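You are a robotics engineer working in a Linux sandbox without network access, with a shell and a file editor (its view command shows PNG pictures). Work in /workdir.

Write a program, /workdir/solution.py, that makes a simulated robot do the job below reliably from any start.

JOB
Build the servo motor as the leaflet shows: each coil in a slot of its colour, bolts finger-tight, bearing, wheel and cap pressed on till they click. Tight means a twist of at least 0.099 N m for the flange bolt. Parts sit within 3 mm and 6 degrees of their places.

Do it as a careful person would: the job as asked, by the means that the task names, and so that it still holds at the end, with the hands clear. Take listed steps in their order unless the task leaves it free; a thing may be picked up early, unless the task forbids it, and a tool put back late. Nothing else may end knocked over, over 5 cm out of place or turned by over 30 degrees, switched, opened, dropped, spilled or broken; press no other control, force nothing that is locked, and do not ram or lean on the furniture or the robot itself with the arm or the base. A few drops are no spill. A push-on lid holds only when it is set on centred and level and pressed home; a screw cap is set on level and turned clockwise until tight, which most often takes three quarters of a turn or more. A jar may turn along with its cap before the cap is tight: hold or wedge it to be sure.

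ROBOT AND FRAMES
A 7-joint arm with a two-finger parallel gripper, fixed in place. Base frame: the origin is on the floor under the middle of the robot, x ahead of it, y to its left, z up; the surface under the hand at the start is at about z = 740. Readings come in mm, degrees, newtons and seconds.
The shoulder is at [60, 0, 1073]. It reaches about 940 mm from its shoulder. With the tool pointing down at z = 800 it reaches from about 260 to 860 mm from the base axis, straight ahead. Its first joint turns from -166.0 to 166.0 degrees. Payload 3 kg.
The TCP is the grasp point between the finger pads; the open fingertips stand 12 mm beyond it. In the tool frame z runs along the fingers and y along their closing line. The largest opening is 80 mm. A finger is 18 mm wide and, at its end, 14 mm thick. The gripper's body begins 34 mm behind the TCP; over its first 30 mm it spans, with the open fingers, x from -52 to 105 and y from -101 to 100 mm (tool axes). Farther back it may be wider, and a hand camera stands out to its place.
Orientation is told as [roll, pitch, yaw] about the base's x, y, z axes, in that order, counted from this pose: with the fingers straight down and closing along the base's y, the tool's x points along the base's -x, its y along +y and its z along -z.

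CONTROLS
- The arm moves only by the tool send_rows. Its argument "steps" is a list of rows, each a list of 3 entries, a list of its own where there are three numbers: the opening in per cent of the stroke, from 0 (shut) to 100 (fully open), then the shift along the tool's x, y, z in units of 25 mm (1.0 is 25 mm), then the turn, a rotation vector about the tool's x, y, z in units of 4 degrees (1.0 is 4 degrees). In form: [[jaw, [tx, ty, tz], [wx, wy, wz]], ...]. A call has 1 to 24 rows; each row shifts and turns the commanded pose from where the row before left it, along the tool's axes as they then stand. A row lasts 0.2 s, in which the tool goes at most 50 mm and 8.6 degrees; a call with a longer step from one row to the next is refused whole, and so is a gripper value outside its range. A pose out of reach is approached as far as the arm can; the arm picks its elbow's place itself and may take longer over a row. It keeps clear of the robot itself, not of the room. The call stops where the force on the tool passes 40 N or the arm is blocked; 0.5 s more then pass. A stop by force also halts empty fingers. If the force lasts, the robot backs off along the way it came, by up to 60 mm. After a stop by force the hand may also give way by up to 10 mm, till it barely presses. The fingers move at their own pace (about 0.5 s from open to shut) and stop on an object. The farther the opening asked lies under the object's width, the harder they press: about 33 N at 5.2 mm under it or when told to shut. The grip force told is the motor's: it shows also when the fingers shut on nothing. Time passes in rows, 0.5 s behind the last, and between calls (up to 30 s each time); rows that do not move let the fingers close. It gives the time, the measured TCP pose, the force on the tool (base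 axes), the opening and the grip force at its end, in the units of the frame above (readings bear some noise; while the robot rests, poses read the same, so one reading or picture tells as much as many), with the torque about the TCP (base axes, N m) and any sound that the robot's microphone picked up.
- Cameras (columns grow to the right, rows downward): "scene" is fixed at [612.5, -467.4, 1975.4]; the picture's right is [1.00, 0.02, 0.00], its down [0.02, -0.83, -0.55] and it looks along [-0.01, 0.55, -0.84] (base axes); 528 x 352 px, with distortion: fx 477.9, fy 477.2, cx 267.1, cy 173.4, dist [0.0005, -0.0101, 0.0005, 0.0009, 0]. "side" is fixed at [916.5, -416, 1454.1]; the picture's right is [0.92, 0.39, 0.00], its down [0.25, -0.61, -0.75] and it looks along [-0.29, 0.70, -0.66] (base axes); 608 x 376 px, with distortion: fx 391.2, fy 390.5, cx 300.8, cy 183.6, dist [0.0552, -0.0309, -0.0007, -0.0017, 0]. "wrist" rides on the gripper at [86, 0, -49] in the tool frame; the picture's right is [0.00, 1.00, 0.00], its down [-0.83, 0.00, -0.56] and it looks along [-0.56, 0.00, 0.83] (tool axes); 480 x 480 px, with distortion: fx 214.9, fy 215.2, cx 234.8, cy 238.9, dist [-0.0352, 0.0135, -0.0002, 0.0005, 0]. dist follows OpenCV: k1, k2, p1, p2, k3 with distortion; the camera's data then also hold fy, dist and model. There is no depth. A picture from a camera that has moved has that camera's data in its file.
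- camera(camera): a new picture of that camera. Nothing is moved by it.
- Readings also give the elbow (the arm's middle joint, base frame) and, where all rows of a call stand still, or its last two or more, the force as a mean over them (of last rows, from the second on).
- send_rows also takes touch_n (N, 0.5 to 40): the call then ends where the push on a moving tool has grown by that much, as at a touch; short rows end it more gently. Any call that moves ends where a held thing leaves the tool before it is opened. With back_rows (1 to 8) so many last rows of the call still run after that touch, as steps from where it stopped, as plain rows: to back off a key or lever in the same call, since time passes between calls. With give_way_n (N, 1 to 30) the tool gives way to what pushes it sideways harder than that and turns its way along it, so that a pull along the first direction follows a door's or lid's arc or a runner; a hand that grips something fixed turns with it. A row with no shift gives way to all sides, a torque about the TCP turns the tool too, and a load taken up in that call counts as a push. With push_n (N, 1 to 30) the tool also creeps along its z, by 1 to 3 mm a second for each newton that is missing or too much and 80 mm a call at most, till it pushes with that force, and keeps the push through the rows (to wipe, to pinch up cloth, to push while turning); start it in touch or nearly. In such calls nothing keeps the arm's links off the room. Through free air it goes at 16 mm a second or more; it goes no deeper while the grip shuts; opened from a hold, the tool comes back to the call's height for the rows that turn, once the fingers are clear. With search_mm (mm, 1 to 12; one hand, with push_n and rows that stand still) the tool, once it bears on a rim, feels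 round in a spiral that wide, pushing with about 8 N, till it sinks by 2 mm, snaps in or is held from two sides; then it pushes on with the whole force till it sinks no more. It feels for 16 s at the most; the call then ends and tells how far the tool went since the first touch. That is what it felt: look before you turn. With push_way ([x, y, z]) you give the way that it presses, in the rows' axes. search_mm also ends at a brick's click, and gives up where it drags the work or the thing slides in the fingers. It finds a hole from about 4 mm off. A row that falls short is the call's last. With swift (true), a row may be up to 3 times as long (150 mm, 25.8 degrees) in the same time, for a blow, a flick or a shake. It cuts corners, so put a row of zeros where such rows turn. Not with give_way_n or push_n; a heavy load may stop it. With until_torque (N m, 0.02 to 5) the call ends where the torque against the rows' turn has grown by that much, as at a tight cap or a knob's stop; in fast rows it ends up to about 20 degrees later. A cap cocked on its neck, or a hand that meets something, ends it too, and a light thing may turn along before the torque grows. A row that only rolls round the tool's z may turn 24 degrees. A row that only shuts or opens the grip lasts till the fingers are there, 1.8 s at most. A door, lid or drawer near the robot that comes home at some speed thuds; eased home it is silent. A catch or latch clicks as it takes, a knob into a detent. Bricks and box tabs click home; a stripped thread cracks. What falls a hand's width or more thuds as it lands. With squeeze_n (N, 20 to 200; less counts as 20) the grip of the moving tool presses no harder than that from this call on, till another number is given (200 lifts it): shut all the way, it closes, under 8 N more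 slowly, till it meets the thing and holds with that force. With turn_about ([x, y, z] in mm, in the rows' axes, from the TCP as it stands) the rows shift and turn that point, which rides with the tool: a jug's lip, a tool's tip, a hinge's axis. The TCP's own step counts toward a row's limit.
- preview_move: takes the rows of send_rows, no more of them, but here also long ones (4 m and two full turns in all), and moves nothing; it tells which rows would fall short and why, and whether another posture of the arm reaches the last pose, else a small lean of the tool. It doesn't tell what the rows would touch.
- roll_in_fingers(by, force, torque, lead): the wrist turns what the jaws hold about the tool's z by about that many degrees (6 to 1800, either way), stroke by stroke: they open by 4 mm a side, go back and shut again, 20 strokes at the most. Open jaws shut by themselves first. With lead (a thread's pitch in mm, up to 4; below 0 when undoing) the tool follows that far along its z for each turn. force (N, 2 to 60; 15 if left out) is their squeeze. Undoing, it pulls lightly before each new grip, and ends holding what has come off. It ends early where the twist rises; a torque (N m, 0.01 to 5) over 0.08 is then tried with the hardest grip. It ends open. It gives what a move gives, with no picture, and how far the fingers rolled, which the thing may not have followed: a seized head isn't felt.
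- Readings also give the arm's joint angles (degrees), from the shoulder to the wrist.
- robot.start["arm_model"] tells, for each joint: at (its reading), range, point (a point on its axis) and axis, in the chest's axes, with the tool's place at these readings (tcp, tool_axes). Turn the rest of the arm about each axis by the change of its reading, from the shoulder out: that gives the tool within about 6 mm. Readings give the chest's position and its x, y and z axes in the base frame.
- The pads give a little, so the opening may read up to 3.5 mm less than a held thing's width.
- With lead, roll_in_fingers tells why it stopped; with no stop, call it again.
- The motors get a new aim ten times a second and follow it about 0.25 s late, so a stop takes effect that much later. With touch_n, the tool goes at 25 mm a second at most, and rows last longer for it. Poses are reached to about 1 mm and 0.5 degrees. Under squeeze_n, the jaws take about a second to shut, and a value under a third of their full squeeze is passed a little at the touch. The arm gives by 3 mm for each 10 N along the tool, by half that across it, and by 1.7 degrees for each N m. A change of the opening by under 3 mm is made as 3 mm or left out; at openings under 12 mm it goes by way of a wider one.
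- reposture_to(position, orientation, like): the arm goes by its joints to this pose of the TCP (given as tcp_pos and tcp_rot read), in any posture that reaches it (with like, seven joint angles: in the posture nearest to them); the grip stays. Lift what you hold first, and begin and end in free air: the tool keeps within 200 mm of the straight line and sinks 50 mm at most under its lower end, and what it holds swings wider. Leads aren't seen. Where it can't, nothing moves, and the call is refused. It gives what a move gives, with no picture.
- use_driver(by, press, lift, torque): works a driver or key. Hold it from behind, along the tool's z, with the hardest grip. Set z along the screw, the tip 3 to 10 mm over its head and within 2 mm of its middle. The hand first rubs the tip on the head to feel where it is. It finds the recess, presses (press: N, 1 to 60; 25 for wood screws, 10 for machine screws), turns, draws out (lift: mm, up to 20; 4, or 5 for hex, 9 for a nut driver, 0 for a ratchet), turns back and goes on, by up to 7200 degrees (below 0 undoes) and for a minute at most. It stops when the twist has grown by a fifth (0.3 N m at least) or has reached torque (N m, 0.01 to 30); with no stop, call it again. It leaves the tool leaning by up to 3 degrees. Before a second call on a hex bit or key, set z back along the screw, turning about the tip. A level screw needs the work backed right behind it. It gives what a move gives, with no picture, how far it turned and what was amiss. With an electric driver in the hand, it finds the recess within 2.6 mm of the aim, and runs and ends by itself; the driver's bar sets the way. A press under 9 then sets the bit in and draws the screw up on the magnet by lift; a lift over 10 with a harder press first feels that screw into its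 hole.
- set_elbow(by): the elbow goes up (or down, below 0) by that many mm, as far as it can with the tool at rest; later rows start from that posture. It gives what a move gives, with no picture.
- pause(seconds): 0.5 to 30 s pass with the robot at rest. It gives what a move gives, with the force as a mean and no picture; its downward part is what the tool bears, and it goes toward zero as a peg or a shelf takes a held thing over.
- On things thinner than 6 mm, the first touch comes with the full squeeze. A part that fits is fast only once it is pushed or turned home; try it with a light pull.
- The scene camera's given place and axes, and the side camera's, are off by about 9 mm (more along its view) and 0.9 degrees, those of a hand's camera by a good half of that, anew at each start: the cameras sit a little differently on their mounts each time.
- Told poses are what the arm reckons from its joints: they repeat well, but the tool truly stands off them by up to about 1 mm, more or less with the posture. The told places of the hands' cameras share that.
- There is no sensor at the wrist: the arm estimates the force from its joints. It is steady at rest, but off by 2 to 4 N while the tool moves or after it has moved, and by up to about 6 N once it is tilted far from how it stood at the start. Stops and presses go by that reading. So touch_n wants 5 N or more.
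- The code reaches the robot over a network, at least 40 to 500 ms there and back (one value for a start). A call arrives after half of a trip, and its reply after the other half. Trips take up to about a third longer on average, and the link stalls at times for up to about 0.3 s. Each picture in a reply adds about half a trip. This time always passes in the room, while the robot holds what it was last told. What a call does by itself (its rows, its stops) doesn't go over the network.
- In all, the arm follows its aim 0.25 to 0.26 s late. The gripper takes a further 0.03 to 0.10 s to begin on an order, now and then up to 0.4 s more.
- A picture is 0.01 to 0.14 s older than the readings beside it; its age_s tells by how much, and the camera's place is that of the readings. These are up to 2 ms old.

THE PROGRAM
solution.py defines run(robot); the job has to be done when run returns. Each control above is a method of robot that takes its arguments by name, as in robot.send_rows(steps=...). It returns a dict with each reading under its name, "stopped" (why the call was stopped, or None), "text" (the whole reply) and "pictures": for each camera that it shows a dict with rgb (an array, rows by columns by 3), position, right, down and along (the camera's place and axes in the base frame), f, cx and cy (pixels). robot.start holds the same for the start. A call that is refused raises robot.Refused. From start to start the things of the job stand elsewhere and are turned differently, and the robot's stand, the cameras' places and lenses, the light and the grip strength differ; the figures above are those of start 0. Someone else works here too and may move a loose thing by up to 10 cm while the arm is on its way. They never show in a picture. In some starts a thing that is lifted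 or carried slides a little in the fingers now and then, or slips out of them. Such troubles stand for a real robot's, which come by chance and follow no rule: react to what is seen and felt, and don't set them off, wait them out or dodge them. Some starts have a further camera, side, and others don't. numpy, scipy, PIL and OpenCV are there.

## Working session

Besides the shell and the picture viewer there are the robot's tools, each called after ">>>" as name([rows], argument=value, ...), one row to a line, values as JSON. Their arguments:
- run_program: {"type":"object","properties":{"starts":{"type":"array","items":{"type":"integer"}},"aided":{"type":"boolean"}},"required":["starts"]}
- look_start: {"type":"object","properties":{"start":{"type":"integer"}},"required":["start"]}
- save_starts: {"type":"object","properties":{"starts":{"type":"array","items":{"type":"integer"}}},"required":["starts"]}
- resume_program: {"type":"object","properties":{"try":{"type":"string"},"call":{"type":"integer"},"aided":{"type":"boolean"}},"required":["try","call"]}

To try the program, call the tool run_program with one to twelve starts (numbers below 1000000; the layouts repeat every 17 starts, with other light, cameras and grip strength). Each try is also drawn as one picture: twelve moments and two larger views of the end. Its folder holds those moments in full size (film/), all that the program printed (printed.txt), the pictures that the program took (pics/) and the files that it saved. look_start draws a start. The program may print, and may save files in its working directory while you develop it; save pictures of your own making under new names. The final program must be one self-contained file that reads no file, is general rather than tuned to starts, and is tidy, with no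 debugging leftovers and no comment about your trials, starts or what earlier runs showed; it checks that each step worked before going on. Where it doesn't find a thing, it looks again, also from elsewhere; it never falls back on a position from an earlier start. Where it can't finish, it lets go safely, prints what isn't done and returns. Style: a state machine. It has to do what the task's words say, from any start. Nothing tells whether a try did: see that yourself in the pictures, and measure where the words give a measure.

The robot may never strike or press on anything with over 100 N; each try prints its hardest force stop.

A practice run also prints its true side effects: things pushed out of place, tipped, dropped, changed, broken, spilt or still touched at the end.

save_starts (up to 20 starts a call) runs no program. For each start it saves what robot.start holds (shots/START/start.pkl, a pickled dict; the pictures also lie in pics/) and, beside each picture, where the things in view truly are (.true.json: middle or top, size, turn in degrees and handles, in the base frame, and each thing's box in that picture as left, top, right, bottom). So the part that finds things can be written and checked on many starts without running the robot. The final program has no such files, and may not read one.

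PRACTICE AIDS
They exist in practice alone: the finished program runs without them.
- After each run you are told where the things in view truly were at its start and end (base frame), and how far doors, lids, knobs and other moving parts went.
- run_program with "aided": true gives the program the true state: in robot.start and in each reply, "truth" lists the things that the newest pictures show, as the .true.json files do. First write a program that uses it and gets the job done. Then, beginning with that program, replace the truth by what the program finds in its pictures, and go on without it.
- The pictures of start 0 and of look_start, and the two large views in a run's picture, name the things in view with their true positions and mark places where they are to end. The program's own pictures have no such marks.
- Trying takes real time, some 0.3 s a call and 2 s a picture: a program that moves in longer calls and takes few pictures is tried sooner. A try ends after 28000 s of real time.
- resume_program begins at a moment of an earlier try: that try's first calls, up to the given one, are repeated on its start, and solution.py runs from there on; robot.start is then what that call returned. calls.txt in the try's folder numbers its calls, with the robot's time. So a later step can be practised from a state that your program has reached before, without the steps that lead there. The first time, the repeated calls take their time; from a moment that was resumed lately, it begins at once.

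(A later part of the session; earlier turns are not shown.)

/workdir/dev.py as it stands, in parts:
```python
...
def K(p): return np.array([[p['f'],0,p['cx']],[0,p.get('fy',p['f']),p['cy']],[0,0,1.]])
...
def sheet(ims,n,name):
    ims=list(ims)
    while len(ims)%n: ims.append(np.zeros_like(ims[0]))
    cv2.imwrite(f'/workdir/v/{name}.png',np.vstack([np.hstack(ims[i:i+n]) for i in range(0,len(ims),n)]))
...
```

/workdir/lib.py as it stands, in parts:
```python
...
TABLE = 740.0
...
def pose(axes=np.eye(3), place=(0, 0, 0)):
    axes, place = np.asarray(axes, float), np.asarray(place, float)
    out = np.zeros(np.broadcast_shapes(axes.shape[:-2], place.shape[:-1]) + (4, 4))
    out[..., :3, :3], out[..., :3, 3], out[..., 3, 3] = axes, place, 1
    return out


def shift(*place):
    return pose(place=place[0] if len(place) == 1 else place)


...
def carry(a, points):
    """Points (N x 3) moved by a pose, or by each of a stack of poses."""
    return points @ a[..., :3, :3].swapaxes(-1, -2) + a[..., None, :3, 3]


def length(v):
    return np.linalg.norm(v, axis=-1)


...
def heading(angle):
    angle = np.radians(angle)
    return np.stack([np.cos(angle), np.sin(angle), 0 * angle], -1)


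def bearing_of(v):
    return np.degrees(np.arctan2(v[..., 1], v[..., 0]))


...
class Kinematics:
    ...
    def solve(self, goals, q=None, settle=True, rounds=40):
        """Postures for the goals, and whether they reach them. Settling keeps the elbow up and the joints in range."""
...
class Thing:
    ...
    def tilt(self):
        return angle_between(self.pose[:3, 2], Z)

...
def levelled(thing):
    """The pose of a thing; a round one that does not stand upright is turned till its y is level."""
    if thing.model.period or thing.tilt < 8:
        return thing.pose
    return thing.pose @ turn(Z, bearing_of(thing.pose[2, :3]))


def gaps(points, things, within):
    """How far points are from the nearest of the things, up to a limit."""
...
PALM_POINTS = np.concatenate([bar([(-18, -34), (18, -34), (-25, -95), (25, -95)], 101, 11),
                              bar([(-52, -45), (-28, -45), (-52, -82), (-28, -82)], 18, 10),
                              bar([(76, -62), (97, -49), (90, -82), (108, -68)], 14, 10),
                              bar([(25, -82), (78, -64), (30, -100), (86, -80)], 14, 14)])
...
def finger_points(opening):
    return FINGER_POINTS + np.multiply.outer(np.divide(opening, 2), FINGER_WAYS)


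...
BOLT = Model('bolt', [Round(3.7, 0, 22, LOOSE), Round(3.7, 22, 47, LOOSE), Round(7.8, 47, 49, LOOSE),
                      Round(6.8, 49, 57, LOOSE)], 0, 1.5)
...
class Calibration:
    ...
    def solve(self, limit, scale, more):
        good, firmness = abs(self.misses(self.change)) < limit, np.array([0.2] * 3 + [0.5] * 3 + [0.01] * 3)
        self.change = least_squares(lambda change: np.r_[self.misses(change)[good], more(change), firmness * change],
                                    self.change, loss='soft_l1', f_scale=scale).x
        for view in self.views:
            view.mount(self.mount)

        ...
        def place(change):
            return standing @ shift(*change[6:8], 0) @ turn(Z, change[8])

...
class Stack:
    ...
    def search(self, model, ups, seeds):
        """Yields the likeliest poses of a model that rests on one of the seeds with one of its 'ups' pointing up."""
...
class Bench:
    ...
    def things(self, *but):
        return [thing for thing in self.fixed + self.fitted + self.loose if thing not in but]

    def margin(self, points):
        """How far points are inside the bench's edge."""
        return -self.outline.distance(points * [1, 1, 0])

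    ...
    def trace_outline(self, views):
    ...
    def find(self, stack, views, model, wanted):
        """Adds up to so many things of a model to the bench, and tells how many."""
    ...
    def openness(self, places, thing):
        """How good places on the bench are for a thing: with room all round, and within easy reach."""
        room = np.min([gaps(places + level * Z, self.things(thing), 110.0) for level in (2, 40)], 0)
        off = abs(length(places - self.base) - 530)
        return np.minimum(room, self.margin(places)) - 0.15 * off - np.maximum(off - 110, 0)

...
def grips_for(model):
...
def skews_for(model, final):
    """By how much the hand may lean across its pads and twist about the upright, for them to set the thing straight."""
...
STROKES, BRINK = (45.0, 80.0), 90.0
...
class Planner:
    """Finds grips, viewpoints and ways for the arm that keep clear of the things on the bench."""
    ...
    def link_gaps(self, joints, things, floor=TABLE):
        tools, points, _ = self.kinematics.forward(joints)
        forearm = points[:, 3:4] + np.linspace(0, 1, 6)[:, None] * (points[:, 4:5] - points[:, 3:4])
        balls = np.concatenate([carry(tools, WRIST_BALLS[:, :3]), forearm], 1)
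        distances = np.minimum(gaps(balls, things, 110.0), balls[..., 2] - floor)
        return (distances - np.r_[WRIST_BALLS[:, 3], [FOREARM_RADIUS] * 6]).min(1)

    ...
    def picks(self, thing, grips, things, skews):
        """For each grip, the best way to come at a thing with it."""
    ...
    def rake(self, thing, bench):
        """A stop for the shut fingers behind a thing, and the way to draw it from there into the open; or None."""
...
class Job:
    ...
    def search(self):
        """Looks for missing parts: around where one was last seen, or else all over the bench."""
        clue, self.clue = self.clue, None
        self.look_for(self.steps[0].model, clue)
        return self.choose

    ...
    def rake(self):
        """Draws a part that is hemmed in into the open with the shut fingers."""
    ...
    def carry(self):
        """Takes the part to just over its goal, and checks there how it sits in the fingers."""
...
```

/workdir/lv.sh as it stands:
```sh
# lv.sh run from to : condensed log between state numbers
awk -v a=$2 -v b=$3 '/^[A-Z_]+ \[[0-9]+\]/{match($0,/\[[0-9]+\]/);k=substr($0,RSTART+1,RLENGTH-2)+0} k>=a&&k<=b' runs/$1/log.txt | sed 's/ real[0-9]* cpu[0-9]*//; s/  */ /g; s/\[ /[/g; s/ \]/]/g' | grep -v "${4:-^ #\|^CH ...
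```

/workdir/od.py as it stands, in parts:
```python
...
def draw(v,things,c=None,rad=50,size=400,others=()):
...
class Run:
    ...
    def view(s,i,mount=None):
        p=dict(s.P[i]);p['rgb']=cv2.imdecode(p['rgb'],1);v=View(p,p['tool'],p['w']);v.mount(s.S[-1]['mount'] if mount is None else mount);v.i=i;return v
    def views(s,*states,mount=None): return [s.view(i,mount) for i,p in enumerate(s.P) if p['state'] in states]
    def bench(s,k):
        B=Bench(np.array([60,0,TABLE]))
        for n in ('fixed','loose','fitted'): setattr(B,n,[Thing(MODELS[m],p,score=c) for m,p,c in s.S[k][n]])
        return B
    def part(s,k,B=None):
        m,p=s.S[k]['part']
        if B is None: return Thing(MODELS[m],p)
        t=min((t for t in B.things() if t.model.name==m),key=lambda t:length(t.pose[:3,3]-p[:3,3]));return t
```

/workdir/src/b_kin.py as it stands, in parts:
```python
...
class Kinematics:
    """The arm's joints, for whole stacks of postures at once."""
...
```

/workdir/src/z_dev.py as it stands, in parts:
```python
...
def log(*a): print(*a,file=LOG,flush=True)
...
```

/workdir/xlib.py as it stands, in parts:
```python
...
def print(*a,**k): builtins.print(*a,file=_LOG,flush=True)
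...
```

```bash
cd /workdir; sh lv.sh 017_start85 61 88 "^CHOOSE\|^ pic\|repo" 190 | head -80
```

```text
INSPECT [61] yellow coil [535.4 447.3 771.1] yaw-44.5 tilt20.8 s0.53
 #152 t309 send9 [535.5 453.9 854.8] F [-1.5 1.2 -2.9] w 79.9 
 #154 t314 send20 [542.4 442.5 855.3] F [-1.7 0.1 -0.6] w 79.9 
 confirm yellow coil [-9.1 8.7 -0.3] tilt0 0.48
PREPARE [62] yellow coil [526.3 455.9 770.8] yaw-45.3 tilt0.1 s0.48
 plan home=True w21 grip0.4 pick5.1/12 open39 place3.7/10 [637. 329.2 792.]
APPROACH [63] yellow coil [526.3 455.9 770.8] yaw-45.3 tilt0.1 s0.48
 #156 t319 send12 [530. 470.3 873.4] F [-3. 0.5 -0.3] w 50.2 
 confirm yellow coil [0.2 0. 0.] tilt0 0.52
GRASP [64] yellow coil [526.5 455.9 770.9] yaw-45.8 tilt0.1 s0.52
 #158 t320 send1 [529.9 470.4 873.5] F [-2.9 0.3 -0.4] w 38.9 
 #159 t325 send12 {'touch_n': 8.0} [525.8 456.7 800.] F [-1. 0.3 0.] w 38.9 
 #160 t326 send1 [525.9 456.5 799.6] F [-1.1 -1. 0.] w 20.1 
 #161 t327 send5 [525.4 456.4 858.] F [-1.1 1. -2.5] w 0.0 stopped in row 4: the held thing left the tool; the commanded pose is now the measured one
 TROUBLE [' ~~~~~~~~~~~~~~~^^', ' File "solution.py", line 1573, in watch_load']
RECOVER [65] yellow coil [527.5 454.3 829.3] yaw-45.8 tilt5.9 s0.52
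 #162 t328 send1 [525.5 456.5 858.] F [-0.7 1.3 -2.2] w 30.0 
 #163 t330 send4 [525.4 456.2 898.4] F [-1.1 0.3 -2.7] w 30.0 
LOSE [66] yellow coil [524.2 458.1 830.1] yaw-45.8 tilt5.9 s0.52
SEARCH [67]
 #164 t332 send8 [488. 458.4 923.9] F [-1.8 0.9 -0.7] w 79.9 
 #166 t335 send8 [406.5 390. 863.9] F [-2.5 0.4 0.3] w 79.9 
 #170 t342 send15 [542.8 425.4 923.4] F [-1.9 -0.5 -1.1] w 79.9 
 #172 t347 send19 [543. 489.2 923.3] F [0.4 -0.5 -0.8] w 79.9 
 confirm busbar ring [0.1 0.3 -0.2] tilt0 0.48
 confirm bolt [1.6 0.3 0.1] tilt85 0.41
 rear housing[946. 95. 766.]t0s0.50 cap[671. -32. 757.]t0s0.48 busbar ring[713. 412. 747.]t0s0.48 rotor[872. 294. 810.]t0s0.53 blue coil[487. 594. 771.]t0s0.47 blue coil[251. 391. 771.]t0s0.
INSPECT [69] yellow coil [544.4 449.5 750.4] yaw-48.9 tilt90.0 s0.57
 #174 t362 send14 [538.1 452.3 833.9] F [-2.7 -0.5 -0.5] w 79.9 
 #176 t367 send16 [555.2 467.2 830.6] F [-1.4 -0.1 -0.9] w 79.9 
 confirm yellow coil [0.4 0.1 0.2] tilt90 0.66
PREPARE [70] yellow coil [544.8 449.5 750.6] yaw159.6 tilt90.0 s0.66
 plan home=False w30 grip20.0 pick5.3/0 open46 place0.7/0 [68.1 630.5 750.5]
APPROACH [71] yellow coil [544.8 449.5 750.6] yaw159.6 tilt90.0 s0.66
 #178 t378 send24 [537.3 449.6 876.4] F [-0.5 0.7 -0.4] w 50.2 
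 #179 t383 send21 [548.6 445.5 828.7] F [-2.8 -2. 0.] w 50.2 
 confirm yellow coil [-0.2 -0. -0.1] tilt90 0.63
GRASP [72] yellow coil [544.6 449.5 750.4] yaw-36.0 tilt90.0 s0.63
 #182 t387 send1 [548.3 445.9 828.4] F [-2. -0.6 -0.3] w 45.9 
 #183 t391 send12 {'touch_n': 8.0} [548.7 445. 753.7] F [-1.5 0.3 -1.3] w 45.9 
 #184 t393 send1 [549.4 446.2 758.7] F [-3.6 -2.6 7.7] w 25.7 
 #185 t394 send5 [548.3 445.6 798.9] F [-2.1 0.1 -0.5] w 0.0 stopped in row 4: the held thing left the tool; the commanded pose is now the measured one
 TROUBLE [' ~~~~~~~~~~~~~~~^^', ' File "solution.py", line 1573, in watch_load']
RECOVER [73] yellow coil [544.1 449.6 790.7] yaw-159.4 tilt90.1 s0.63
 #186 t395 send1 [548.7 445.4 799.3] F [-2.2 0. 0.] w 30.0 
 #187 t396 send4 [548.8 445.3 839.1] F [-2.7 -0.4 -2.1] w 30.0 
LOSE [74] yellow coil [570.4 424.5 753.3] yaw-159.4 tilt90.1 s0.63
SEARCH [75]
 #188 t398 send4 [489.8 471.9 900.6] F [-1.4 -0.1 0.] w 79.9 
 #190 t403 send19 [570.2 387.7 923.4] F [-1. 1.2 -1.6] w 79.9 
 #192 t408 send19 [602. 442.9 923.9] F [-1.5 -1.7 1.1] w 79.9 
 #196 t416 send24 [465.5 383.7 864.7] F [-1.7 1.1 -0.8] w 79.9 
 #197 t418 send4 [453.5 356.9 864.9] F [-4.6 0.1 -0.8] w 79.9 
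 confirm busbar ring [0.3 -0.2 0.1] tilt0 0.51
 confirm blue coil [0.5 -1. 0.6] tilt2 0.47
 rear housing[946. 95. 766.]t0s0.50 cap[671. -32. 757.]t0s0.48 busbar ring[713. 412. 747.]t0s0.51 rotor[872. 294. 810.]t0s0.53 blue coil[488. 594. 771.]t0s0.53 blue coil[251. 391. 771.]t0s0.
INSPECT [77] yellow coil [544.4 449.1 750.5] yaw-61.9 tilt89.9 s0.60
 #199 t430 send16 [541. 455.1 834.] F [-1.4 -0.7 -0.6] w 79.9 
 #201 t436 send24 [525.5 459.6 830.6] F [-3.2 -0.7 -1.3] w 79.9 
 confirm yellow coil [-0.4 0.1 -0.1] tilt90 0.6
PREPARE [78] yellow coil [544. 449.2 750.4] yaw22.8 tilt90.0 s0.60
 plan home=False w30 grip20.0 pick5.2/0 open46 place0.7/0 [68.1 630.5 750.5]
APPROACH [79] yellow coil [544. 449.2 750.4] yaw22.8 tilt90.0 s0.60
 #205 t444 send4 [547.7 445.7 828.1] F [-1.8 -1.9 -0.7] w 50.2 
 confirm yellow coil [0. -0.1 0.] tilt90 0.58
GRASP [80] yellow coil [544. 449.1 750.4] yaw-42.7 tilt89.9 s0.58
 #207 t446 send1 [547.6 445.8 828.2] F [-1.9 -2. -0.5] w 45.9 
 #208 t451 send12 {'touch_n': 8.0} [548.2 445. 753.6] F [-2.6 -0.3 -0.3] w 45.9 
 #209 t452 send1 [548.8 445.9 758.1] F [-3.8 -1.5 7.4] w 25.7 
 #210 t453 send5 [548. 444.8 798.8] F [-0.3 -1.2 -0.3] w 0.0 stopped in row 4: the held thing left the tool; the commanded pose is now the measured one
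 TROUBLE [' ~~~~~~~~~~~~~~~^^', ' File "solution.py", line 1573, in watch_load']
RECOVER [81] yellow coil [544. 448.8 791.1] yaw57.5 tilt90.0 s0.58
 #211 t454 send1 [548. 444.7 798.7] F [-0.3 -0.9 0.] w 30.0 
 #212 t456 send4 [548. 444.8 838.8] F [-2.4 -0.1 0.2] w 30.0 
LOSE [82] yellow coil [569.8 424. 753.3] yaw57.5 tilt90.0 s0.58
SEARCH [83]
 #213 t457 send4 [488.5 470.1 900.7] F [-3.6 -1.9 -1.9] w 79.9 
 #215 t460 send10 [488.2 377.4 901.] F [-2.4 -0.8 -1.7] w 79.9 
 #217 t465 send15 [587.5 392.7 924.] F [-2.8 -0.6 -0.3] w 79.9 
 #219 t470 send19 [588. 455.9 923.4] F [-1.5 -0.8 -0.7] w 79.9 
```

```bash
cd /workdir; sh lv.sh 017_start94 167 180 "^CHOOSE\|repo" 400 | head -60
```

```text
INSPECT [167] bolt [512.3 646.7 744.4] yaw148.2 tilt85.4 s0.48
 #380 t717 send24 [488.2 610.3 901.8] F [-0.1 -1.7 -0.1] w 80.0 
 #381 t718 send3 [508.2 639.1 824.4] F [-0.9 -2.7 0.6] w 80.0 
 pic 106 true [513.0, 647.0, 746.0] yaw75.0 tilt85
 #384 t726 send24 [473.7 648.3 895.8] F [-0.3 -1.8 -0.1] w 80.0 
 #385 t730 send16 [464.9 674.8 863.9] F [0. -1.6 -1.3] w 80.0 
 pic 107 true [513.0, 647.0, 746.0] yaw75.0 tilt85
 confirm bolt [0.3 0.2 1.9] tilt85 0.36
PREPARE [168] bolt [512.6 646.8 746.3] yaw147.1 tilt85.5 s0.36
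 plan home=False w15 grip18.0 pick23.3/5 open44 place0.6/5 [672.5 72. 744.]
APPROACH [169] bolt [512.6 646.8 746.3] yaw147.1 tilt85.5 s0.36
 #389 t745 send24 [502.1 629.8 883.2] F [1.1 -1.8 0.4] w 50.0 
 #390 t747 send9 [526.3 633.8 836.9] F [0.1 -2.9 0.2] w 50.0 
 pic 108 true [513.0, 647.0, 746.0] yaw75.0 tilt85
 confirm bolt [-0.1 -0.1 -0.1] tilt85 0.36
GRASP [170] bolt [512.5 646.8 746.2] yaw148.4 tilt85.4 s0.36
 #393 t751 send1 [526.4 634. 836.8] F [-0.4 -1.4 -0.2] w 44.1 
 #394 t756 send12 {'touch_n': 8.0} [532.8 633.1 763.2] F [-0.5 -2.2 0.2] w 44.1 
 #395 t757 send1 [533.1 633.8 765.7] F [-0.3 -1.6 0.9] w 0.0 stopped in row 1: the force on the tool passed its limit at 40 N (the readings are from after the stop); the commanded pose is now the measured one
 #396 t758 send1 [533.3 634.4 767.4] F [-0.3 -1.9 2.5] w 43.7 
 #397 t760 send6 [527. 633.3 836.7] F [-0.8 -2.8 -0.6] w 43.9 
LOSE [171] bolt [512.5 646.8 746.2] yaw148.4 tilt85.4 s0.36
SEARCH [172]
 #398 t763 send11 [559.6 565.8 900.5] F [-1.4 -1.8 -1.] w 79.8 
 pic 109 
 #400 t767 send19 [419.5 646.9 900.7] F [0. -1.7 0.4] w 79.8 
 pic 110 
 #403 t772 send11 [493.8 615.2 923.] F [-1.3 -2.7 -0.6] w 79.8 
 pic 111 
 #405 t777 send19 [548.5 646.7 923.6] F [-0.4 -1.9 -0.5] w 79.8 
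 pic 112 
 cap[599. 225. 757.]t0s0.55 wheel[278. 314. 744.]t0s0.53 bolt[523. 670. 746.]t85s0.48 housing[460. 460. 788.]t0s0.65 
INSPECT [174] bolt [522.6 669.8 745.8] yaw163.7 tilt85.4 s0.48
 #408 t785 send6 [519.5 663.2 825.2] F [-0.8 -1.8 -0.2] w 79.8 
 pic 113 true [523.0, 670.0, 746.0] yaw55.0 tilt85
 #410 t791 send24 [485.7 624.2 921.9] F [-0.9 -1.9 -1.2] w 79.8 
 #411 t793 send7 [513.2 659.9 823.6] F [1. -1.4 0.6] w 79.8 
 pic 114 true [523.0, 670.0, 746.0] yaw55.0 tilt85
 confirm bolt [-0.3 -0.6 0.4] tilt85 0.32
PREPARE [175] bolt [522.4 669.2 746.2] yaw164.0 tilt85.4 s0.32
INSPECT [177] bolt [522.4 669.2 746.2] yaw164.0 tilt85.4 s0.32
 #413 t799 send2 [513.1 659.8 823.7] F [1. -1.5 0.5] w 79.8 
 pic 115 true [523.0, 670.0, 746.0] yaw55.0 tilt85
 #415 t805 send24 [502.5 661.3 847.1] F [0. -2.5 -1.8] w 79.8 
 #416 t807 send7 [518.7 663.2 825.9] F [-1.7 -2.9 0.] w 79.8 
 pic 116 true [523.0, 670.0, 746.0] yaw55.0 tilt85
 confirm bolt [0.2 0.2 0.] tilt85 0.33
PREPARE [178] bolt [522.5 669.4 746.2] yaw164.2 tilt85.4 s0.33
INSPECT [180] bolt [522.5 669.4 746.2] yaw164.2 tilt85.4 s0.33
 #418 t813 send2 [518.7 663.3 825.8] F [-1.7 -2.6 0.] w 79.8 
 pic 117 true [523.0, 670.0, 746.0] yaw55.0 tilt85
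 #420 t819 send24 [486.3 624.3 922.5] F [-0.1 -2.9 -1.5] w 79.8 
 #421 t821 send7 [513. 659.4 824.8] F [0.2 -0.3 0.1] w 79.8 
 pic 118 true [523.0, 670.0, 746.0] yaw55.0 tilt85
 confirm bolt [-0. -0.1 0.] tilt85 0.33
```

```bash
cd /workdir; cat > q.py <<'EOF'
from od import *
R=Run('017_start94');B=R.bench(168)
ims=[draw(R.view(i),B.things(),size=480) for i in (106,107,108,109,113,114)]
sheet(ims,3,'a')
for t in B.fixed: print(t.model.name,t.pose[:3,3],bearing_of(t.pose[:3,0]),bearing_of(t.pose[:3,2]),t.score)
EOF
timeout 200 python3 q.py
```

```text
housing [459.81 459.8  740.  ] 45.07134245551335 0.0 0.6490736484318074
leaflet [449.78 779.67 745.5 ] 53.30292447409404 -36.697075922780435 0.7791167988287473
tray [242.61 613.68 737.99] 133.3539497772103 -51.55963371715404 0.49679247890385914
rack [346.64 347.   740.87] 135.2039204839523 117.81275074541638 0.5139339842361156
rotor stand [632.88 392.65 740.34] 45.07602765860547 -3.9889203453348347 0.7607085012026081
rack post [398.01 296.28 743.98] 47.78920070809502 3.2622554322302086 0.7088566025502597
rack post [364.13 330.04 744.  ] 40.82473398334392 -109.25711501396991 0.6952996440659475
rack post [330.26 363.95 744.24] 51.42827399255952 19.051197861827475 0.6707243532307786
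rack post [296.28 397.64 744.02] 43.99531635726681 98.45326910253733 0.637038508654998
```

View /workdir/v/a.png

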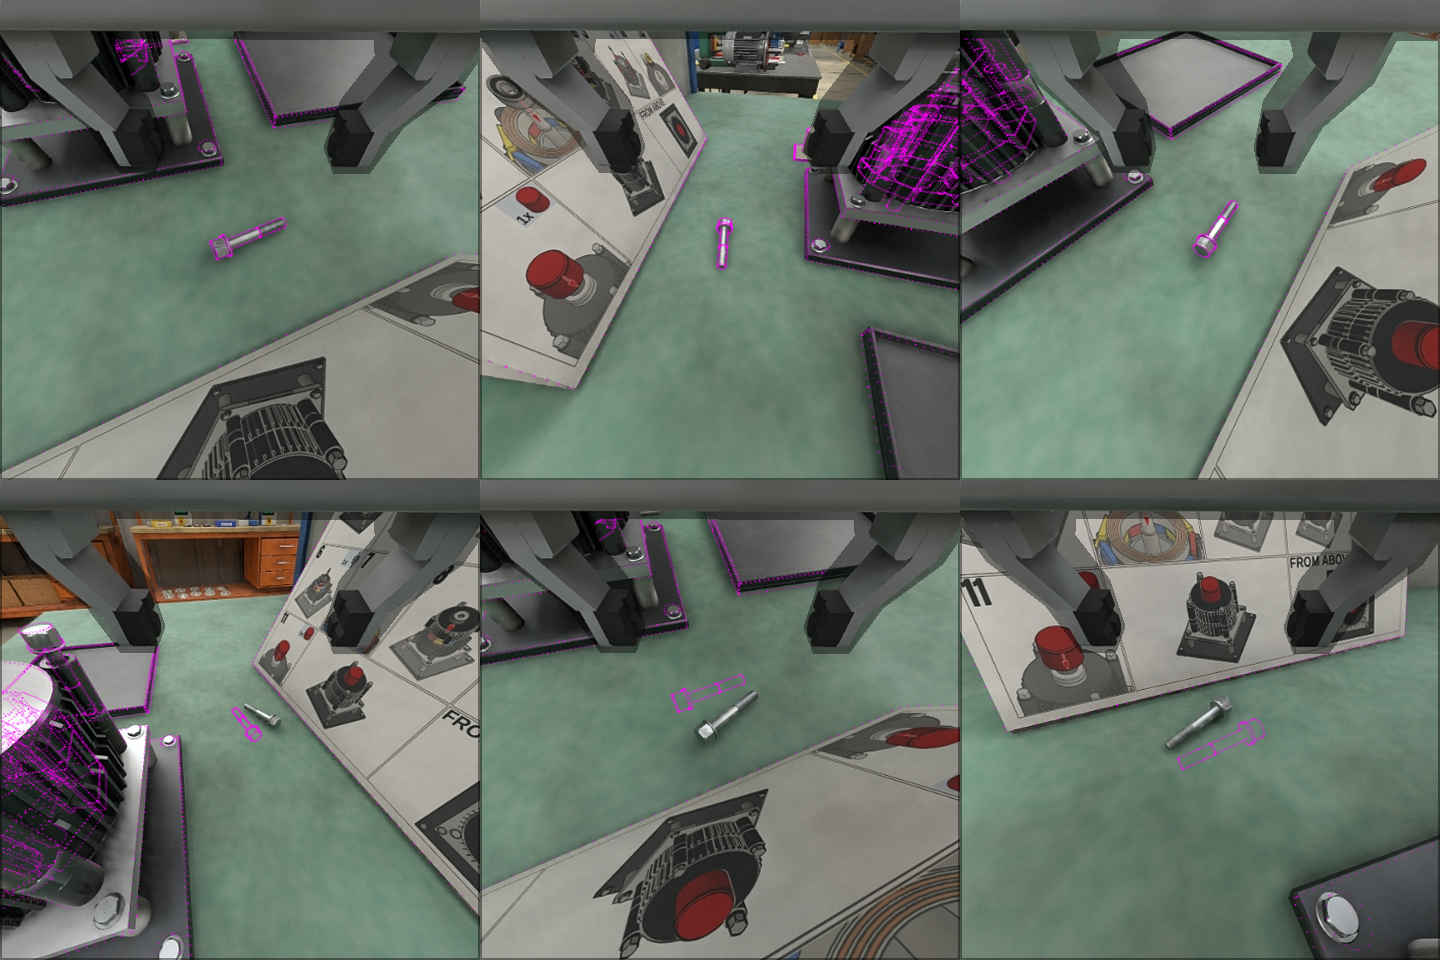

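```bash
cd /workdir; cat src/b_kin.py; sed -n 60,75p od.py; cat > q.py <<'EOF'
from od import *
R=Run('017_start94');P=Planner(Kinematics(R.start))
for k in (168,175):
    B=R.bench(k);B.trace_outline(R.views(0));t=R.part(k,B);O=B.things(t)
    print(k,t.middle,length((t.middle-B.base)[:2]),bearing_of(t.pose[:3,2]))
    G=grips_for(BOLT);S=P.picks(t,G,O,skews_for(BOLT,False))
    for g,s in zip(G,S):
        if np.isfinite(s.cost): print('  ',g.width,g.final,round(g.cost,1),round(s.cost,1),s.pose[:3,2],s.pose[:3,3],s.joints.round())
    ways = np.concatenate([stroke * heading(np.arange(0, 360, 20)) for stroke in STROKES]);place = t.middle * [1, 1, 0] + TABLE * Z
    print((B.openness(place + ways, t) - B.openness(place[None], t)).round())
    print(B.margin(place+ways).round())
    print(P.rake(t,B))
EOF
timeout 300 python3 q.py
```

```text
# --------------------------------------------------------------------------------------------------------- kinematics

class Kinematics:
    """The arm's joints, for whole stacks of postures at once."""

    def __init__(self, start):
        model = start['arm_model']
        chest = pose(np.transpose(start['chest axes']), start['chest position'])
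        self.zero = np.array(model['at'])
        self.low, self.high = np.transpose(model['range'])
        self.points = carry(chest, np.array(model['point']))
        self.axes = unit(np.array(model['axis'])) @ chest[:3, :3].T
        self.tool = chest @ pose(np.transpose(model['tool_axes']), model['tcp'])
        self.shoulder = self.points[0]

    def forward(self, q):
        """The tool's poses, and a point on each joint's axis with its direction."""
        turns = rotation((q - self.zero)[..., None] * self.axes)
        links = pose(turns, self.points - (turns @ self.points[..., None])[..., 0])
        for i in range(1, 7):
            links[:, i] = links[:, i - 1] @ links[:, i]
        axes = links[..., :3, :3]
        points = (axes @ self.points[..., None])[..., 0] + links[..., :3, 3]
        return links[:, 6] @ self.tool, points, (axes @ self.axes[..., None])[..., 0]

    def slack(self, q):
        """How far each posture is from the nearest end of a joint's range."""
        return np.minimum(q - self.low, self.high - q).min(-1)

    def stretch(self, q):
        """A cost for postures in which the elbow is nearly straight."""
        return np.where(q[:, 3] > 45, 4 * np.exp((45 - q[:, 3]) / 10), np.inf)

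    def guess(self, goals):
        """Elbow-up postures that face the goals."""
        out = goals[:, :3, 3] - 150 * goals[:, :3, 2] - self.shoulder
        q = np.tile([0.0, 20, 0, 100, 0, 60, 0], (len(goals), 1))
        q[:, 0] = bearing_of(out)
        middle = (self.low[6] + self.high[6]) / 2
        yaw = np.degrees(np.arctan2(-goals[:, 0, 1] - goals[:, 1, 0], goals[:, 1, 1] - goals[:, 0, 0]))
        q[:, 6] = middle + wrap(q[:, 0] - yaw - middle)
        return np.clip(q, self.low + 5, self.high - 5)

    def solve(self, goals, q=None, settle=True, rounds=40):
        """Postures for the goals, and whether they reach them. Settling keeps the elbow up and the joints in range."""
        q = self.guess(goals) if q is None else np.array(np.broadcast_to(q, (len(goals), 7)), float)
        for i in range(rounds + 1):
            tool, points, axes = self.forward(q)
            move, spin = difference(tool, goals)
            error = np.concatenate([np.degrees(move / 300), spin], 1)
            reached = length(error) < 0.3
            if i == rounds or (reached.all() and not settle):
                return q, reached
            jacobian = np.concatenate([np.cross(axes, tool[:, None, :3, 3] - points) / 300, axes], 2).swapaxes(1, 2)
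            pull = np.zeros_like(q)
            if settle and i < rounds - 8:
                pull = np.maximum(self.low + 20 - q, 0) - np.maximum(q - self.high + 20, 0)
                pull[:, 2] -= 0.4 * q[:, 2]
            error -= (jacobian @ pull[..., None])[..., 0]
            gram = jacobian @ jacobian.swapaxes(1, 2) + 5e-4 * np.eye(6)
            step = pull + (jacobian.swapaxes(1, 2) @ np.linalg.solve(gram, error[..., None]))[..., 0]
            step *= np.minimum(1, 20 / np.maximum(abs(step).max(1, keepdims=True), 1e-9))
            q = np.clip(q + step, self.low + 1, self.high - 1)
        return B
    def part(s,k,B=None):
        m,p=s.S[k]['part']
        if B is None: return Thing(MODELS[m],p)
        t=min((t for t in B.things() if t.model.name==m),key=lambda t:length(t.pose[:3,3]-p[:3,3]));return t
168 [512.55 646.85 746.29] 789.4405142909151 -32.89886313321753
   15 False 18 23.3 [ 0.08 -0.   -1.  ] [532.93 633.66 762.78] [  54.   70.   -0.   52.   -5.   55. -121.]
   15 False 18 23.6 [ 0.08 -0.   -1.  ] [532.93 633.66 762.78] [54. 70. -0. 52. -5. 55. 59.]
[ -54.  -75.  -88.  -90.  -82.  -64.  -39.   -8.   15.   18.   23.   27.   30.   31.   32.   31.    5.  -26.  -97. -131. -144. -146. -139. -115.  -70.  -17.   39.   53.   54.   42.   36.   38.   38.
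   36.    7.  -48.]
[229. 219. 213. 212. 217. 227. 240. 256. 271. 285. 295. 301. 301. 297. 287. 274. 258. 243. 207. 189. 179. 178. 187. 204. 228. 255. 282. 307. 325. 335. 336. 327. 310. 286. 259. 232.]
None
175 [522.38 669.22 746.16] 813.4171577164224 -15.915941806952912
[ -54.  -75.  -84.  -86.  -81.  -64.  -39.   -8.   23.   52.   66.   70.   73.   75.   63.   36.    6.  -26.  -89. -113. -134. -138. -124. -102.  -70.  -17.   39.   82.   83.   74.   79.   82.   82.
   63.    8.  -47.]
[205. 195. 189. 189. 194. 203. 217. 232. 248. 261. 272. 277. 278. 273. 263. 250. 235. 219. 184. 165. 155. 154. 163. 180. 204. 231. 259. 283. 301. 312. 312. 304. 286. 263. 236. 208.]
None
```

```bash
cd /workdir; cat > q.py <<'EOF'
from od import *
R=Run('017_start94');P=Planner(Kinematics(R.start));K=P.kinematics;print(K.low,K.high)
def why(tool,op,O):
    out=[]
    for w in [tool,tool@shift(0,0,-25),tool@shift(0,0,-55),shift(30*Z)@tool]:
        f=carry(w,finger_points(op));p=carry(w,PALM_POINTS)
        out.append((round(gaps(f,O,12.).min(),1),round(f[:,2].min()-TABLE,1),round(gaps(p,O,25.).min(),1)))
    q,ok=K.solve(tool[None]);r=[K.solve(w[None],q,settle=False,rounds=8)[1][0] for w in (tool@shift(0,0,-75),shift(60*Z)@tool)]
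    return out,ok[0],r,q[0].round(),P.link_gaps(q,O).round()
for k in (168,175):
    B=R.bench(k);t=R.part(k,B);O=B.things(t)
    for g in grips_for(BOLT):
        if g.width==57:
            tool=levelled(t)@g.pose
            if tool[:3,2]@heading(55)>0.1: print(k,tool[:3,2],tool[:3,0],*why(tool,65,O))
EOF
timeout 300 python3 q.py | sed 's/np.float64//g;s/np.True_/T/g;s/np.False_/F/g'
```

```text
[-164.  -99. -164.    6. -164.  -33. -209.] [164.  99. 164. 174. 164. 179. 119.]
168 [ 0.09  0.15 -0.98] [0.54 0.83 0.17] [((12.0), (1.3), (20.7)), ((12.0), (25.9), (25.0)), ((12.0), (55.4), (25.0)), ((12.0), (31.3), (25.0))] True [T, T] [  55.   65.    0.   65.    1.   39. -183.] [-13.]
168 [ 0.19  0.29 -0.94] [0.51 0.79 0.34] [((12.0), (1.3), (25.0)), ((12.0), (24.8), (23.5)), ((12.0), (53.0), (25.0)), ((12.0), (31.3), (25.0))] True [T, T] [  55.   62.    0.   76.    2.   22. -184.] [-36.]
168 [ 0.27  0.42 -0.87] [0.47 0.73 0.5 ] [((12.0), (1.3), (15.5)), ((12.0), (22.9), (15.9)), ((12.0), (48.9), (8.4)), ((12.0), (31.3), (25.0))] True [T, T] [  55.   61.    1.   83.    3.    6. -186.] [-46.]
168 [ 0.35  0.54 -0.77] [0.42 0.64 0.64] [((12.0), (1.3), (8.7)), ((12.0), (20.4), (5.0)), ((12.0), (43.4), (-0.8)), ((12.0), (31.3), (18.9))] True [T, T] [  53.   63.    3.   86.   -1.   -9. -183.] [-66.]
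168 [ 0.42  0.64 -0.64] [0.35 0.54 0.77] [((12.0), (1.3), (2.7)), ((12.0), (17.3), (-4.7)), ((12.0), (36.6), (-3.6)), ((12.0), (31.3), (9.8))] True [T, T] [  53.   67.    1.   86.   -5.  -22. -179.] [-71.]
168 [ 0.09  0.15 -0.98] [-0.54 -0.83 -0.17] [((12.0), (1.3), (-1.1)), ((12.0), (25.9), (2.0)), ((12.0), (55.4), (-1.3)), ((12.0), (31.3), (5.3))] True [T, T] [55. 65.  0. 65.  1. 39. -3.] [-13.]
168 [ 0.19  0.29 -0.94] [-0.51 -0.79 -0.34] [((12.0), (1.3), (-4.6)), ((12.0), (24.8), (-2.0)), ((12.0), (53.0), (-2.0)), ((12.0), (31.3), (0.5))] True [T, T] [55. 62.  0. 76.  2. 22. -4.] [-36.]
168 [ 0.27  0.42 -0.87] [-0.47 -0.73 -0.5 ] [((12.0), (1.3), (-4.1)), ((12.0), (22.9), (-3.8)), ((12.0), (48.9), (-2.1)), ((12.0), (31.3), (-4.8))] True [T, T] [55. 61.  1. 83.  3.  6. -6.] [-46.]
168 [ 0.35  0.54 -0.77] [-0.42 -0.64 -0.64] [((12.0), (1.3), (-4.0)), ((12.0), (20.4), (-4.9)), ((12.0), (43.4), (-4.8)), ((12.0), (31.3), (-4.8))] True [T, T] [53. 63.  3. 86. -1. -9. -3.] [-66.]
168 [ 0.42  0.64 -0.64] [-0.35 -0.54 -0.77] [((12.0), (1.3), (-3.5)), ((12.0), (17.3), (-4.1)), ((12.0), (36.6), (-4.1)), ((12.0), (31.3), (-4.4))] True [T, T] [ 53.  67.   1.  86.  -5. -22.   1.] [-71.]
175 [ 0.05  0.17 -0.98] [0.27 0.95 0.17] [((12.0), (1.2), (1.3)), ((12.0), (25.8), (17.0)), ((12.0), (55.3), (25.0)), ((12.0), (31.2), (16.2))] True [T, T] [  50.   73.   10.   50.   -7.   47. -198.] [-12.]
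175 [ 0.09  0.33 -0.94] [0.26 0.9  0.34] [((12.0), (1.2), (19.0)), ((12.0), (24.7), (25.0)), ((12.0), (52.9), (25.0)), ((12.0), (31.2), (25.0))] True [T, T] [  44.   69.   16.   65.  -12.   30. -197.] [-35.]
175 [ 0.14  0.48 -0.87] [0.24 0.83 0.5 ] [((12.0), (1.2), (25.0)), ((12.0), (22.8), (25.0)), ((12.0), (48.8), (25.0)), ((12.0), (31.2), (25.0))] True [T, T] [  38.   69.   22.   72.  -19.   15. -195.] [-54.]
175 [ 0.18  0.62 -0.77] [0.21 0.74 0.64] [((12.0), (1.2), (23.2)), ((12.0), (20.3), (18.7)), ((12.0), (43.3), (17.5)), ((12.0), (31.2), (25.0))] True [T, T] [  33.   72.   27.   75.  -28.    2. -192.] [-77.]
175 [ 0.21  0.74 -0.64] [0.18 0.62 0.77] [((12.0), (1.2), (13.9)), ((12.0), (17.2), (12.8)), ((12.0), (36.5), (4.1)), ((12.0), (31.2), (25.0))] True [T, T] [  29.   77.   29.   74.  -41.   -9. -185.] [-83.]
175 [ 0.05  0.17 -0.98] [-0.27 -0.95 -0.17] [((12.0), (1.2), (13.8)), ((12.0), (25.8), (21.6)), ((12.0), (55.3), (19.6)), ((12.0), (31.2), (25.0))] True [T, T] [ 55.  73.   0.  50.   4.  47. -22.] [-12.]
175 [ 0.09  0.33 -0.94] [-0.26 -0.9  -0.34] [((12.0), (1.2), (6.6)), ((12.0), (24.7), (8.3)), ((12.0), (52.9), (4.7)), ((12.0), (31.2), (14.6))] True [T, T] [ 55.  67.   0.  65.  13.  30. -29.] [-32.]
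175 [ 0.14  0.48 -0.87] [-0.24 -0.83 -0.5 ] [((12.0), (1.2), (1.0)), ((12.0), (22.8), (-3.6)), ((12.0), (48.8), (-2.2)), ((12.0), (31.2), (4.1))] True [T, T] [ 55.  66.   2.  72.  28.  16. -44.] [-36.]
175 [ 0.18  0.62 -0.77] [-0.21 -0.74 -0.64] [((12.0), (1.2), (-3.9)), ((12.0), (20.3), (-1.3)), ((12.0), (43.3), (-4.7)), ((12.0), (31.2), (6.5))] True [T, T] [ 48.  67.  14.  74.  41.   4. -65.] [-35.]
175 [ 0.21  0.74 -0.64] [-0.18 -0.62 -0.77] [((12.0), (1.2), (-1.3)), ((12.0), (17.2), (-3.7)), ((12.0), (36.5), (-4.0)), ((12.0), (31.2), (-3.5))] True [T, T] [ 30.  76.  31.  77. -22. -10. -24.] [-68.]
```

```bash
cd /workdir; cat > slips.py <<'EOF'
import sys,re,glob
for f in sorted(glob.glob(f'/workdir/runs/{sys.argv[1]}_*/log.txt')):
    plan=prep=st=prev=''
    for l in open(f):
        l=re.sub(' +',' ',l.strip())
        if l.startswith('PREPARE'): prep=l[8:l.find('real')]
        if l.startswith('plan'): plan=l[5:l.find('[')]
        if re.match(r'[A-Z_]+ \[',l): st=l.split()[0]
        if l.startswith('#') and 'send1 ' in l: prev=l[l.find('F ['):][:32]
        if 'left the tool' in l or 'passed its limit' in l or 'blocked' in l: print(f.split('/')[-2][9:],st,prep,'|',plan,'|',prev,'|',l[l.find('stopped'):][8:40])
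        if l.startswith('LOSE') and pst=='GRASP': print(f.split('/')[-2][9:],'MISS',prep,'|',plan)
        if re.match(r'[A-Z_]+ \[',l): pst=st
EOF
python3 slips.py 017 | cut -c1-230
```

```text
101 GRASP [4] red coil [179.2 361.3 751.4] yaw-67.8 tilt90.1 s0.63  | home=False w21 grip10.0 pick23.8/48 open41 place3.4/44  | F [ 0.9 -1.2 3.8] w 20.9 | in row 5: the held thing left th
101 MISS [196] bolt [507.1 429.2 746.3] yaw-154.2 tilt85.4 s0.45  | home=False w15 grip18.0 pick10.5/20 open21 place1.6/20 
101 MISS [205] bolt [502.8 429.1 749.1] yaw-166.5 tilt78.3 s0.43  | home=False w15 grip18.0 pick4.2/13 open31 place1.6/20 
101 MISS [212] bolt [502.9 429.7 746.3] yaw-147.3 tilt85.4 s0.42  | home=False w57 grip10.8 pick13.8/20 open80 place2.6/20 
85 GRASP [62] yellow coil [526.3 455.9 770.8] yaw-45.3 tilt0.1 s0.48  | home=True w21 grip0.4 pick5.1/12 open39 place3.7/10  | F [-1.1 -1. 0. ] w 20.1 | in row 4: the held thing left th
85 GRASP [70] yellow coil [544.8 449.5 750.6] yaw159.6 tilt90.0 s0.66  | home=False w30 grip20.0 pick5.3/0 open46 place0.7/0  | F [-3.6 -2.6 7.7] w 25.7 | in row 4: the held thing left th
85 GRASP [78] yellow coil [544. 449.2 750.4] yaw22.8 tilt90.0 s0.60  | home=False w30 grip20.0 pick5.2/0 open46 place0.7/0  | F [-3.8 -1.5 7.4] w 25.7 | in row 4: the held thing left th
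85 GRASP [86] yellow coil [543.6 449.1 750.5] yaw170.0 tilt90.0 s0.67  | home=False w30 grip20.0 pick5.0/0 open46 place0.7/0  | F [-3.7 -1.9 9. ] w 26.4 | in row 4: the held thing left th
85 GRASP [94] yellow coil [544. 449.5 750.3] yaw178.1 tilt90.0 s0.66  | home=False w30 grip20.0 pick5.1/0 open46 place0.7/0  | F [-3. -1.2 6.5] w 26.1 | in row 4: the held thing left th
85 GRASP [102] yellow coil [543.7 449. 750.5] yaw176.6 tilt90.0 s0.66  | home=False w30 grip20.0 pick5.1/0 open46 place0.7/0  | F [-2.6 -0.8 6.8] w 26.4 | in row 3: the held thing left th
85 GRASP [110] yellow coil [542.9 448.7 750.4] yaw179.6 tilt90.0 s0.67  | home=False w30 grip20.0 pick5.0/0 open46 place0.7/0  | F [-2.3 -2.6 9.5] w 25.4 stopped | in row 1: the force on the tool 
85 GRASP [110] yellow coil [542.9 448.7 750.4] yaw179.6 tilt90.0 s0.67  | home=False w30 grip20.0 pick5.0/0 open46 place0.7/0  | F [-2.3 -2.6 9.5] w 25.4 stopped | in row 3: the held thing left th
85 GRASP [118] yellow coil [544.2 449.8 750.4] yaw178.0 tilt90.0 s0.66  | home=False w30 grip20.0 pick5.0/0 open46 place0.7/0  | F [-3.3 -2. 6.5] w 27.1 | in row 4: the held thing left th
85 CARRY [243] bolt [611.6 161.8 746.3] yaw-125.0 tilt85.4 s0.30  | home=False w8 grip7.0 pick1.9/5 open24 place0.7/5  | F [-3.1 0.2 -1.2] w 6.6 | in row 11: the held thing left t
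86 MISS [168] bolt [699.4 450.7 746.2] yaw140.9 tilt85.4 s0.44  | home=False w15 grip18.0 pick24.7/5 open55 place0.6/5 
86 INSERT [185] bolt [614.5 537.1 746.3] yaw-152.1 tilt85.4 s0.34  | home=False w15 grip18.0 pick7.2/5 open31 place0.8/5  | F [1.9 1.6 1.6] w 14.1 | in row 2: the held thing left th
88 GRASP [44] yellow coil [ 96.8 588.1 770.6] yaw-26.9 tilt0.1 s0.64  | home=True w21 grip0.0 pick0.5/0 open37 place2.4/0  | F [0.3 1.3 1.4] w 20.2 | in row 5: the held thing left th
88 MISS [122] busbar ring [576.2 228.7 746.7] yaw46.8 tilt0.0 s0.56  | home=True w13.5 grip1.8 pick1.0/20 open30 place4.9/20 
91 CARRY [4] red coil [119. 570.6 773.3] yaw-106.3 tilt0.1 s0.65  | home=True w21 grip0.0 pick0.5/0 open37 place2.3/0  | F [ 0.7 -1.8 0.9] w 20.5 | in row 4: the held thing left th
91 GRASP [64] yellow coil [190.5 417. 765. ] yaw-155.2 tilt55.5 s0.57  | home=False w30 grip20.0 pick2.4/10 open46 place2.9/46  | F [1.1 1.4 3.1] w 28.4 | in row 4: the held thing left th
91 MISS [72] yellow coil [177.5 412. 768.5] yaw-154.0 tilt39.8 s0.57  | home=False w21 grip0.4 pick20.3/24 open52 place0.6/10 
91 GRASP [79] yellow coil [178.5 412.9 768.2] yaw-156.2 tilt42.6 s0.57  | home=False w21 grip4.4 pick19.9/27 open52 place0.6/10  | F [-2.3 0.4 0.6] w 39.2 stopped  | in row 1: the force on the tool 
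91 MISS [79] yellow coil [178.5 412.9 768.2] yaw-156.2 tilt42.6 s0.57  | home=False w21 grip4.4 pick19.9/27 open52 place0.6/10 
91 GRASP [180] rotor [517.1 178.8 810.4] yaw99.6 tilt0.0 s0.57  | home=True w12 grip0.0 pick0.6/0 open28 place1.5/0  | F [0.5 0.9 4.9] w 11.5 | in row 5: the held thing left th
91 APPROACH [226] bolt [333.4 269.6 746.2] yaw-50.0 tilt85.4 s0.31  | home=True w8 grip1.8 pick7.5/22 open24 place6.0/63  | F [ 0.8 -0.1 0.4] w 49.7 |  the force on the tool passed it
91 CARRY [246] bolt [485.2 497. 746.2] yaw-50.5 tilt85.4 s0.30  | home=False w57 grip9.4 pick3.1/10 open73 place0.7/10  | F [1.4 1.6 0.2] w 56.2 | in row 6: the held thing left th
91 CARRY [263] bolt [545.9 209.6 746.2] yaw30.0 tilt85.4 s0.24  | home=True w8 grip1.8 pick1.9/22 open24 place6.3/63  | F [-1.9 -1.3 0.3] w 6.5 | in row 4: the held thing left th
91 CARRY [290] bolt [532. 232.8 746.2] yaw30.8 tilt85.5 s0.28  | home=True w8 grip1.8 pick2.0/22 open24 place10.0/63  | F [-2.6 2. 0.7] w 6.5 | in row 10: the held thing left t
94 GRASP [168] bolt [512.6 646.8 746.3] yaw147.1 tilt85.5 s0.36  | home=False w15 grip18.0 pick23.3/5 open44 place0.6/5  | F [-0.3 -1.6 0.9] w 0.0 stopped  | in row 1: the force on the tool 
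94 MISS [168] bolt [512.6 646.8 746.3] yaw147.1 tilt85.5 s0.36  | home=False w15 grip18.0 pick23.3/5 open44 place0.6/5 
95 GRASP [94] busbar ring [564.6 238.2 746.7] yaw37.4 tilt0.1 s0.56  | home=True w13.5 grip1.8 pick1.0/20 open30 place4.9/20  | F [-0.1 2.7 -0.2] w 13.6 | in row 4: the held thing left th
95 GRASP [191] bolt [584.3 484.3 746.3] yaw-119.2 tilt85.4 s0.38  | home=False w8 grip7.0 pick4.3/10 open24 place0.7/10  | F [ 0.6 0.4 -0.9] w 6.6 | in row 5: the held thing left th
```

```bash
cd /workdir; cat > grips.py <<'EOF'
# outcome of each kind of grip
import sys,re,glob,collections
C=collections.defaultdict(collections.Counter)
for r in sys.argv[1:]:
  for f in sorted(glob.glob(f'/workdir/runs/{r}_*/log.txt')):
    key=None;st=''
    for l in open(f):
        l=re.sub(' +',' ',l.strip());m=re.match(r'([A-Z_]+) \[',l)
        if l.startswith('PREPARE'): name=re.sub('(red|yellow|blue) ','',l.split('] ')[1].split(' [')[0]);tilt=float(re.search('tilt([0-9.]+)',l)[1]);z=float(l.split('] ')[1].split()[-1])
        if l.startswith('plan'): p=l.split();key=(name,'up' if tilt<8 else 'lie' if abs(tilt-88)<5 else 'lean',p[1][5],p[2],p[3])
        if m:
            if st=='GRASP': C[key][{'LOSE':'miss','RECOVER':'slip0','CARRY':'ok','PUT_BACK':'back'}[m[1]]]+=1
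            elif m[1]=='RECOVER' and st in('CARRY','INSERT'): C[key]['slip1']+=1
            st=m[1]
for k in sorted(C): print(*k,dict(C[k]))
EOF
python3 grips.py 014 016 017
```

```text
Traceback (most recent call last):
  File "/workdir/grips.py", line 12, in <module>
    if st=='GRASP': C[key][{'LOSE':'miss','RECOVER':'slip0','CARRY':'ok','PUT_BACK':'back'}[m[1]]]+=1
                           ~~~~~~~~~~~~~~~~~~~~~~~~~~~~~~~~~~~~~~~~~~~~~~~~~~~~~~~~~~~~~~~~^^^^^^
KeyError: 'TROUBLE'
```

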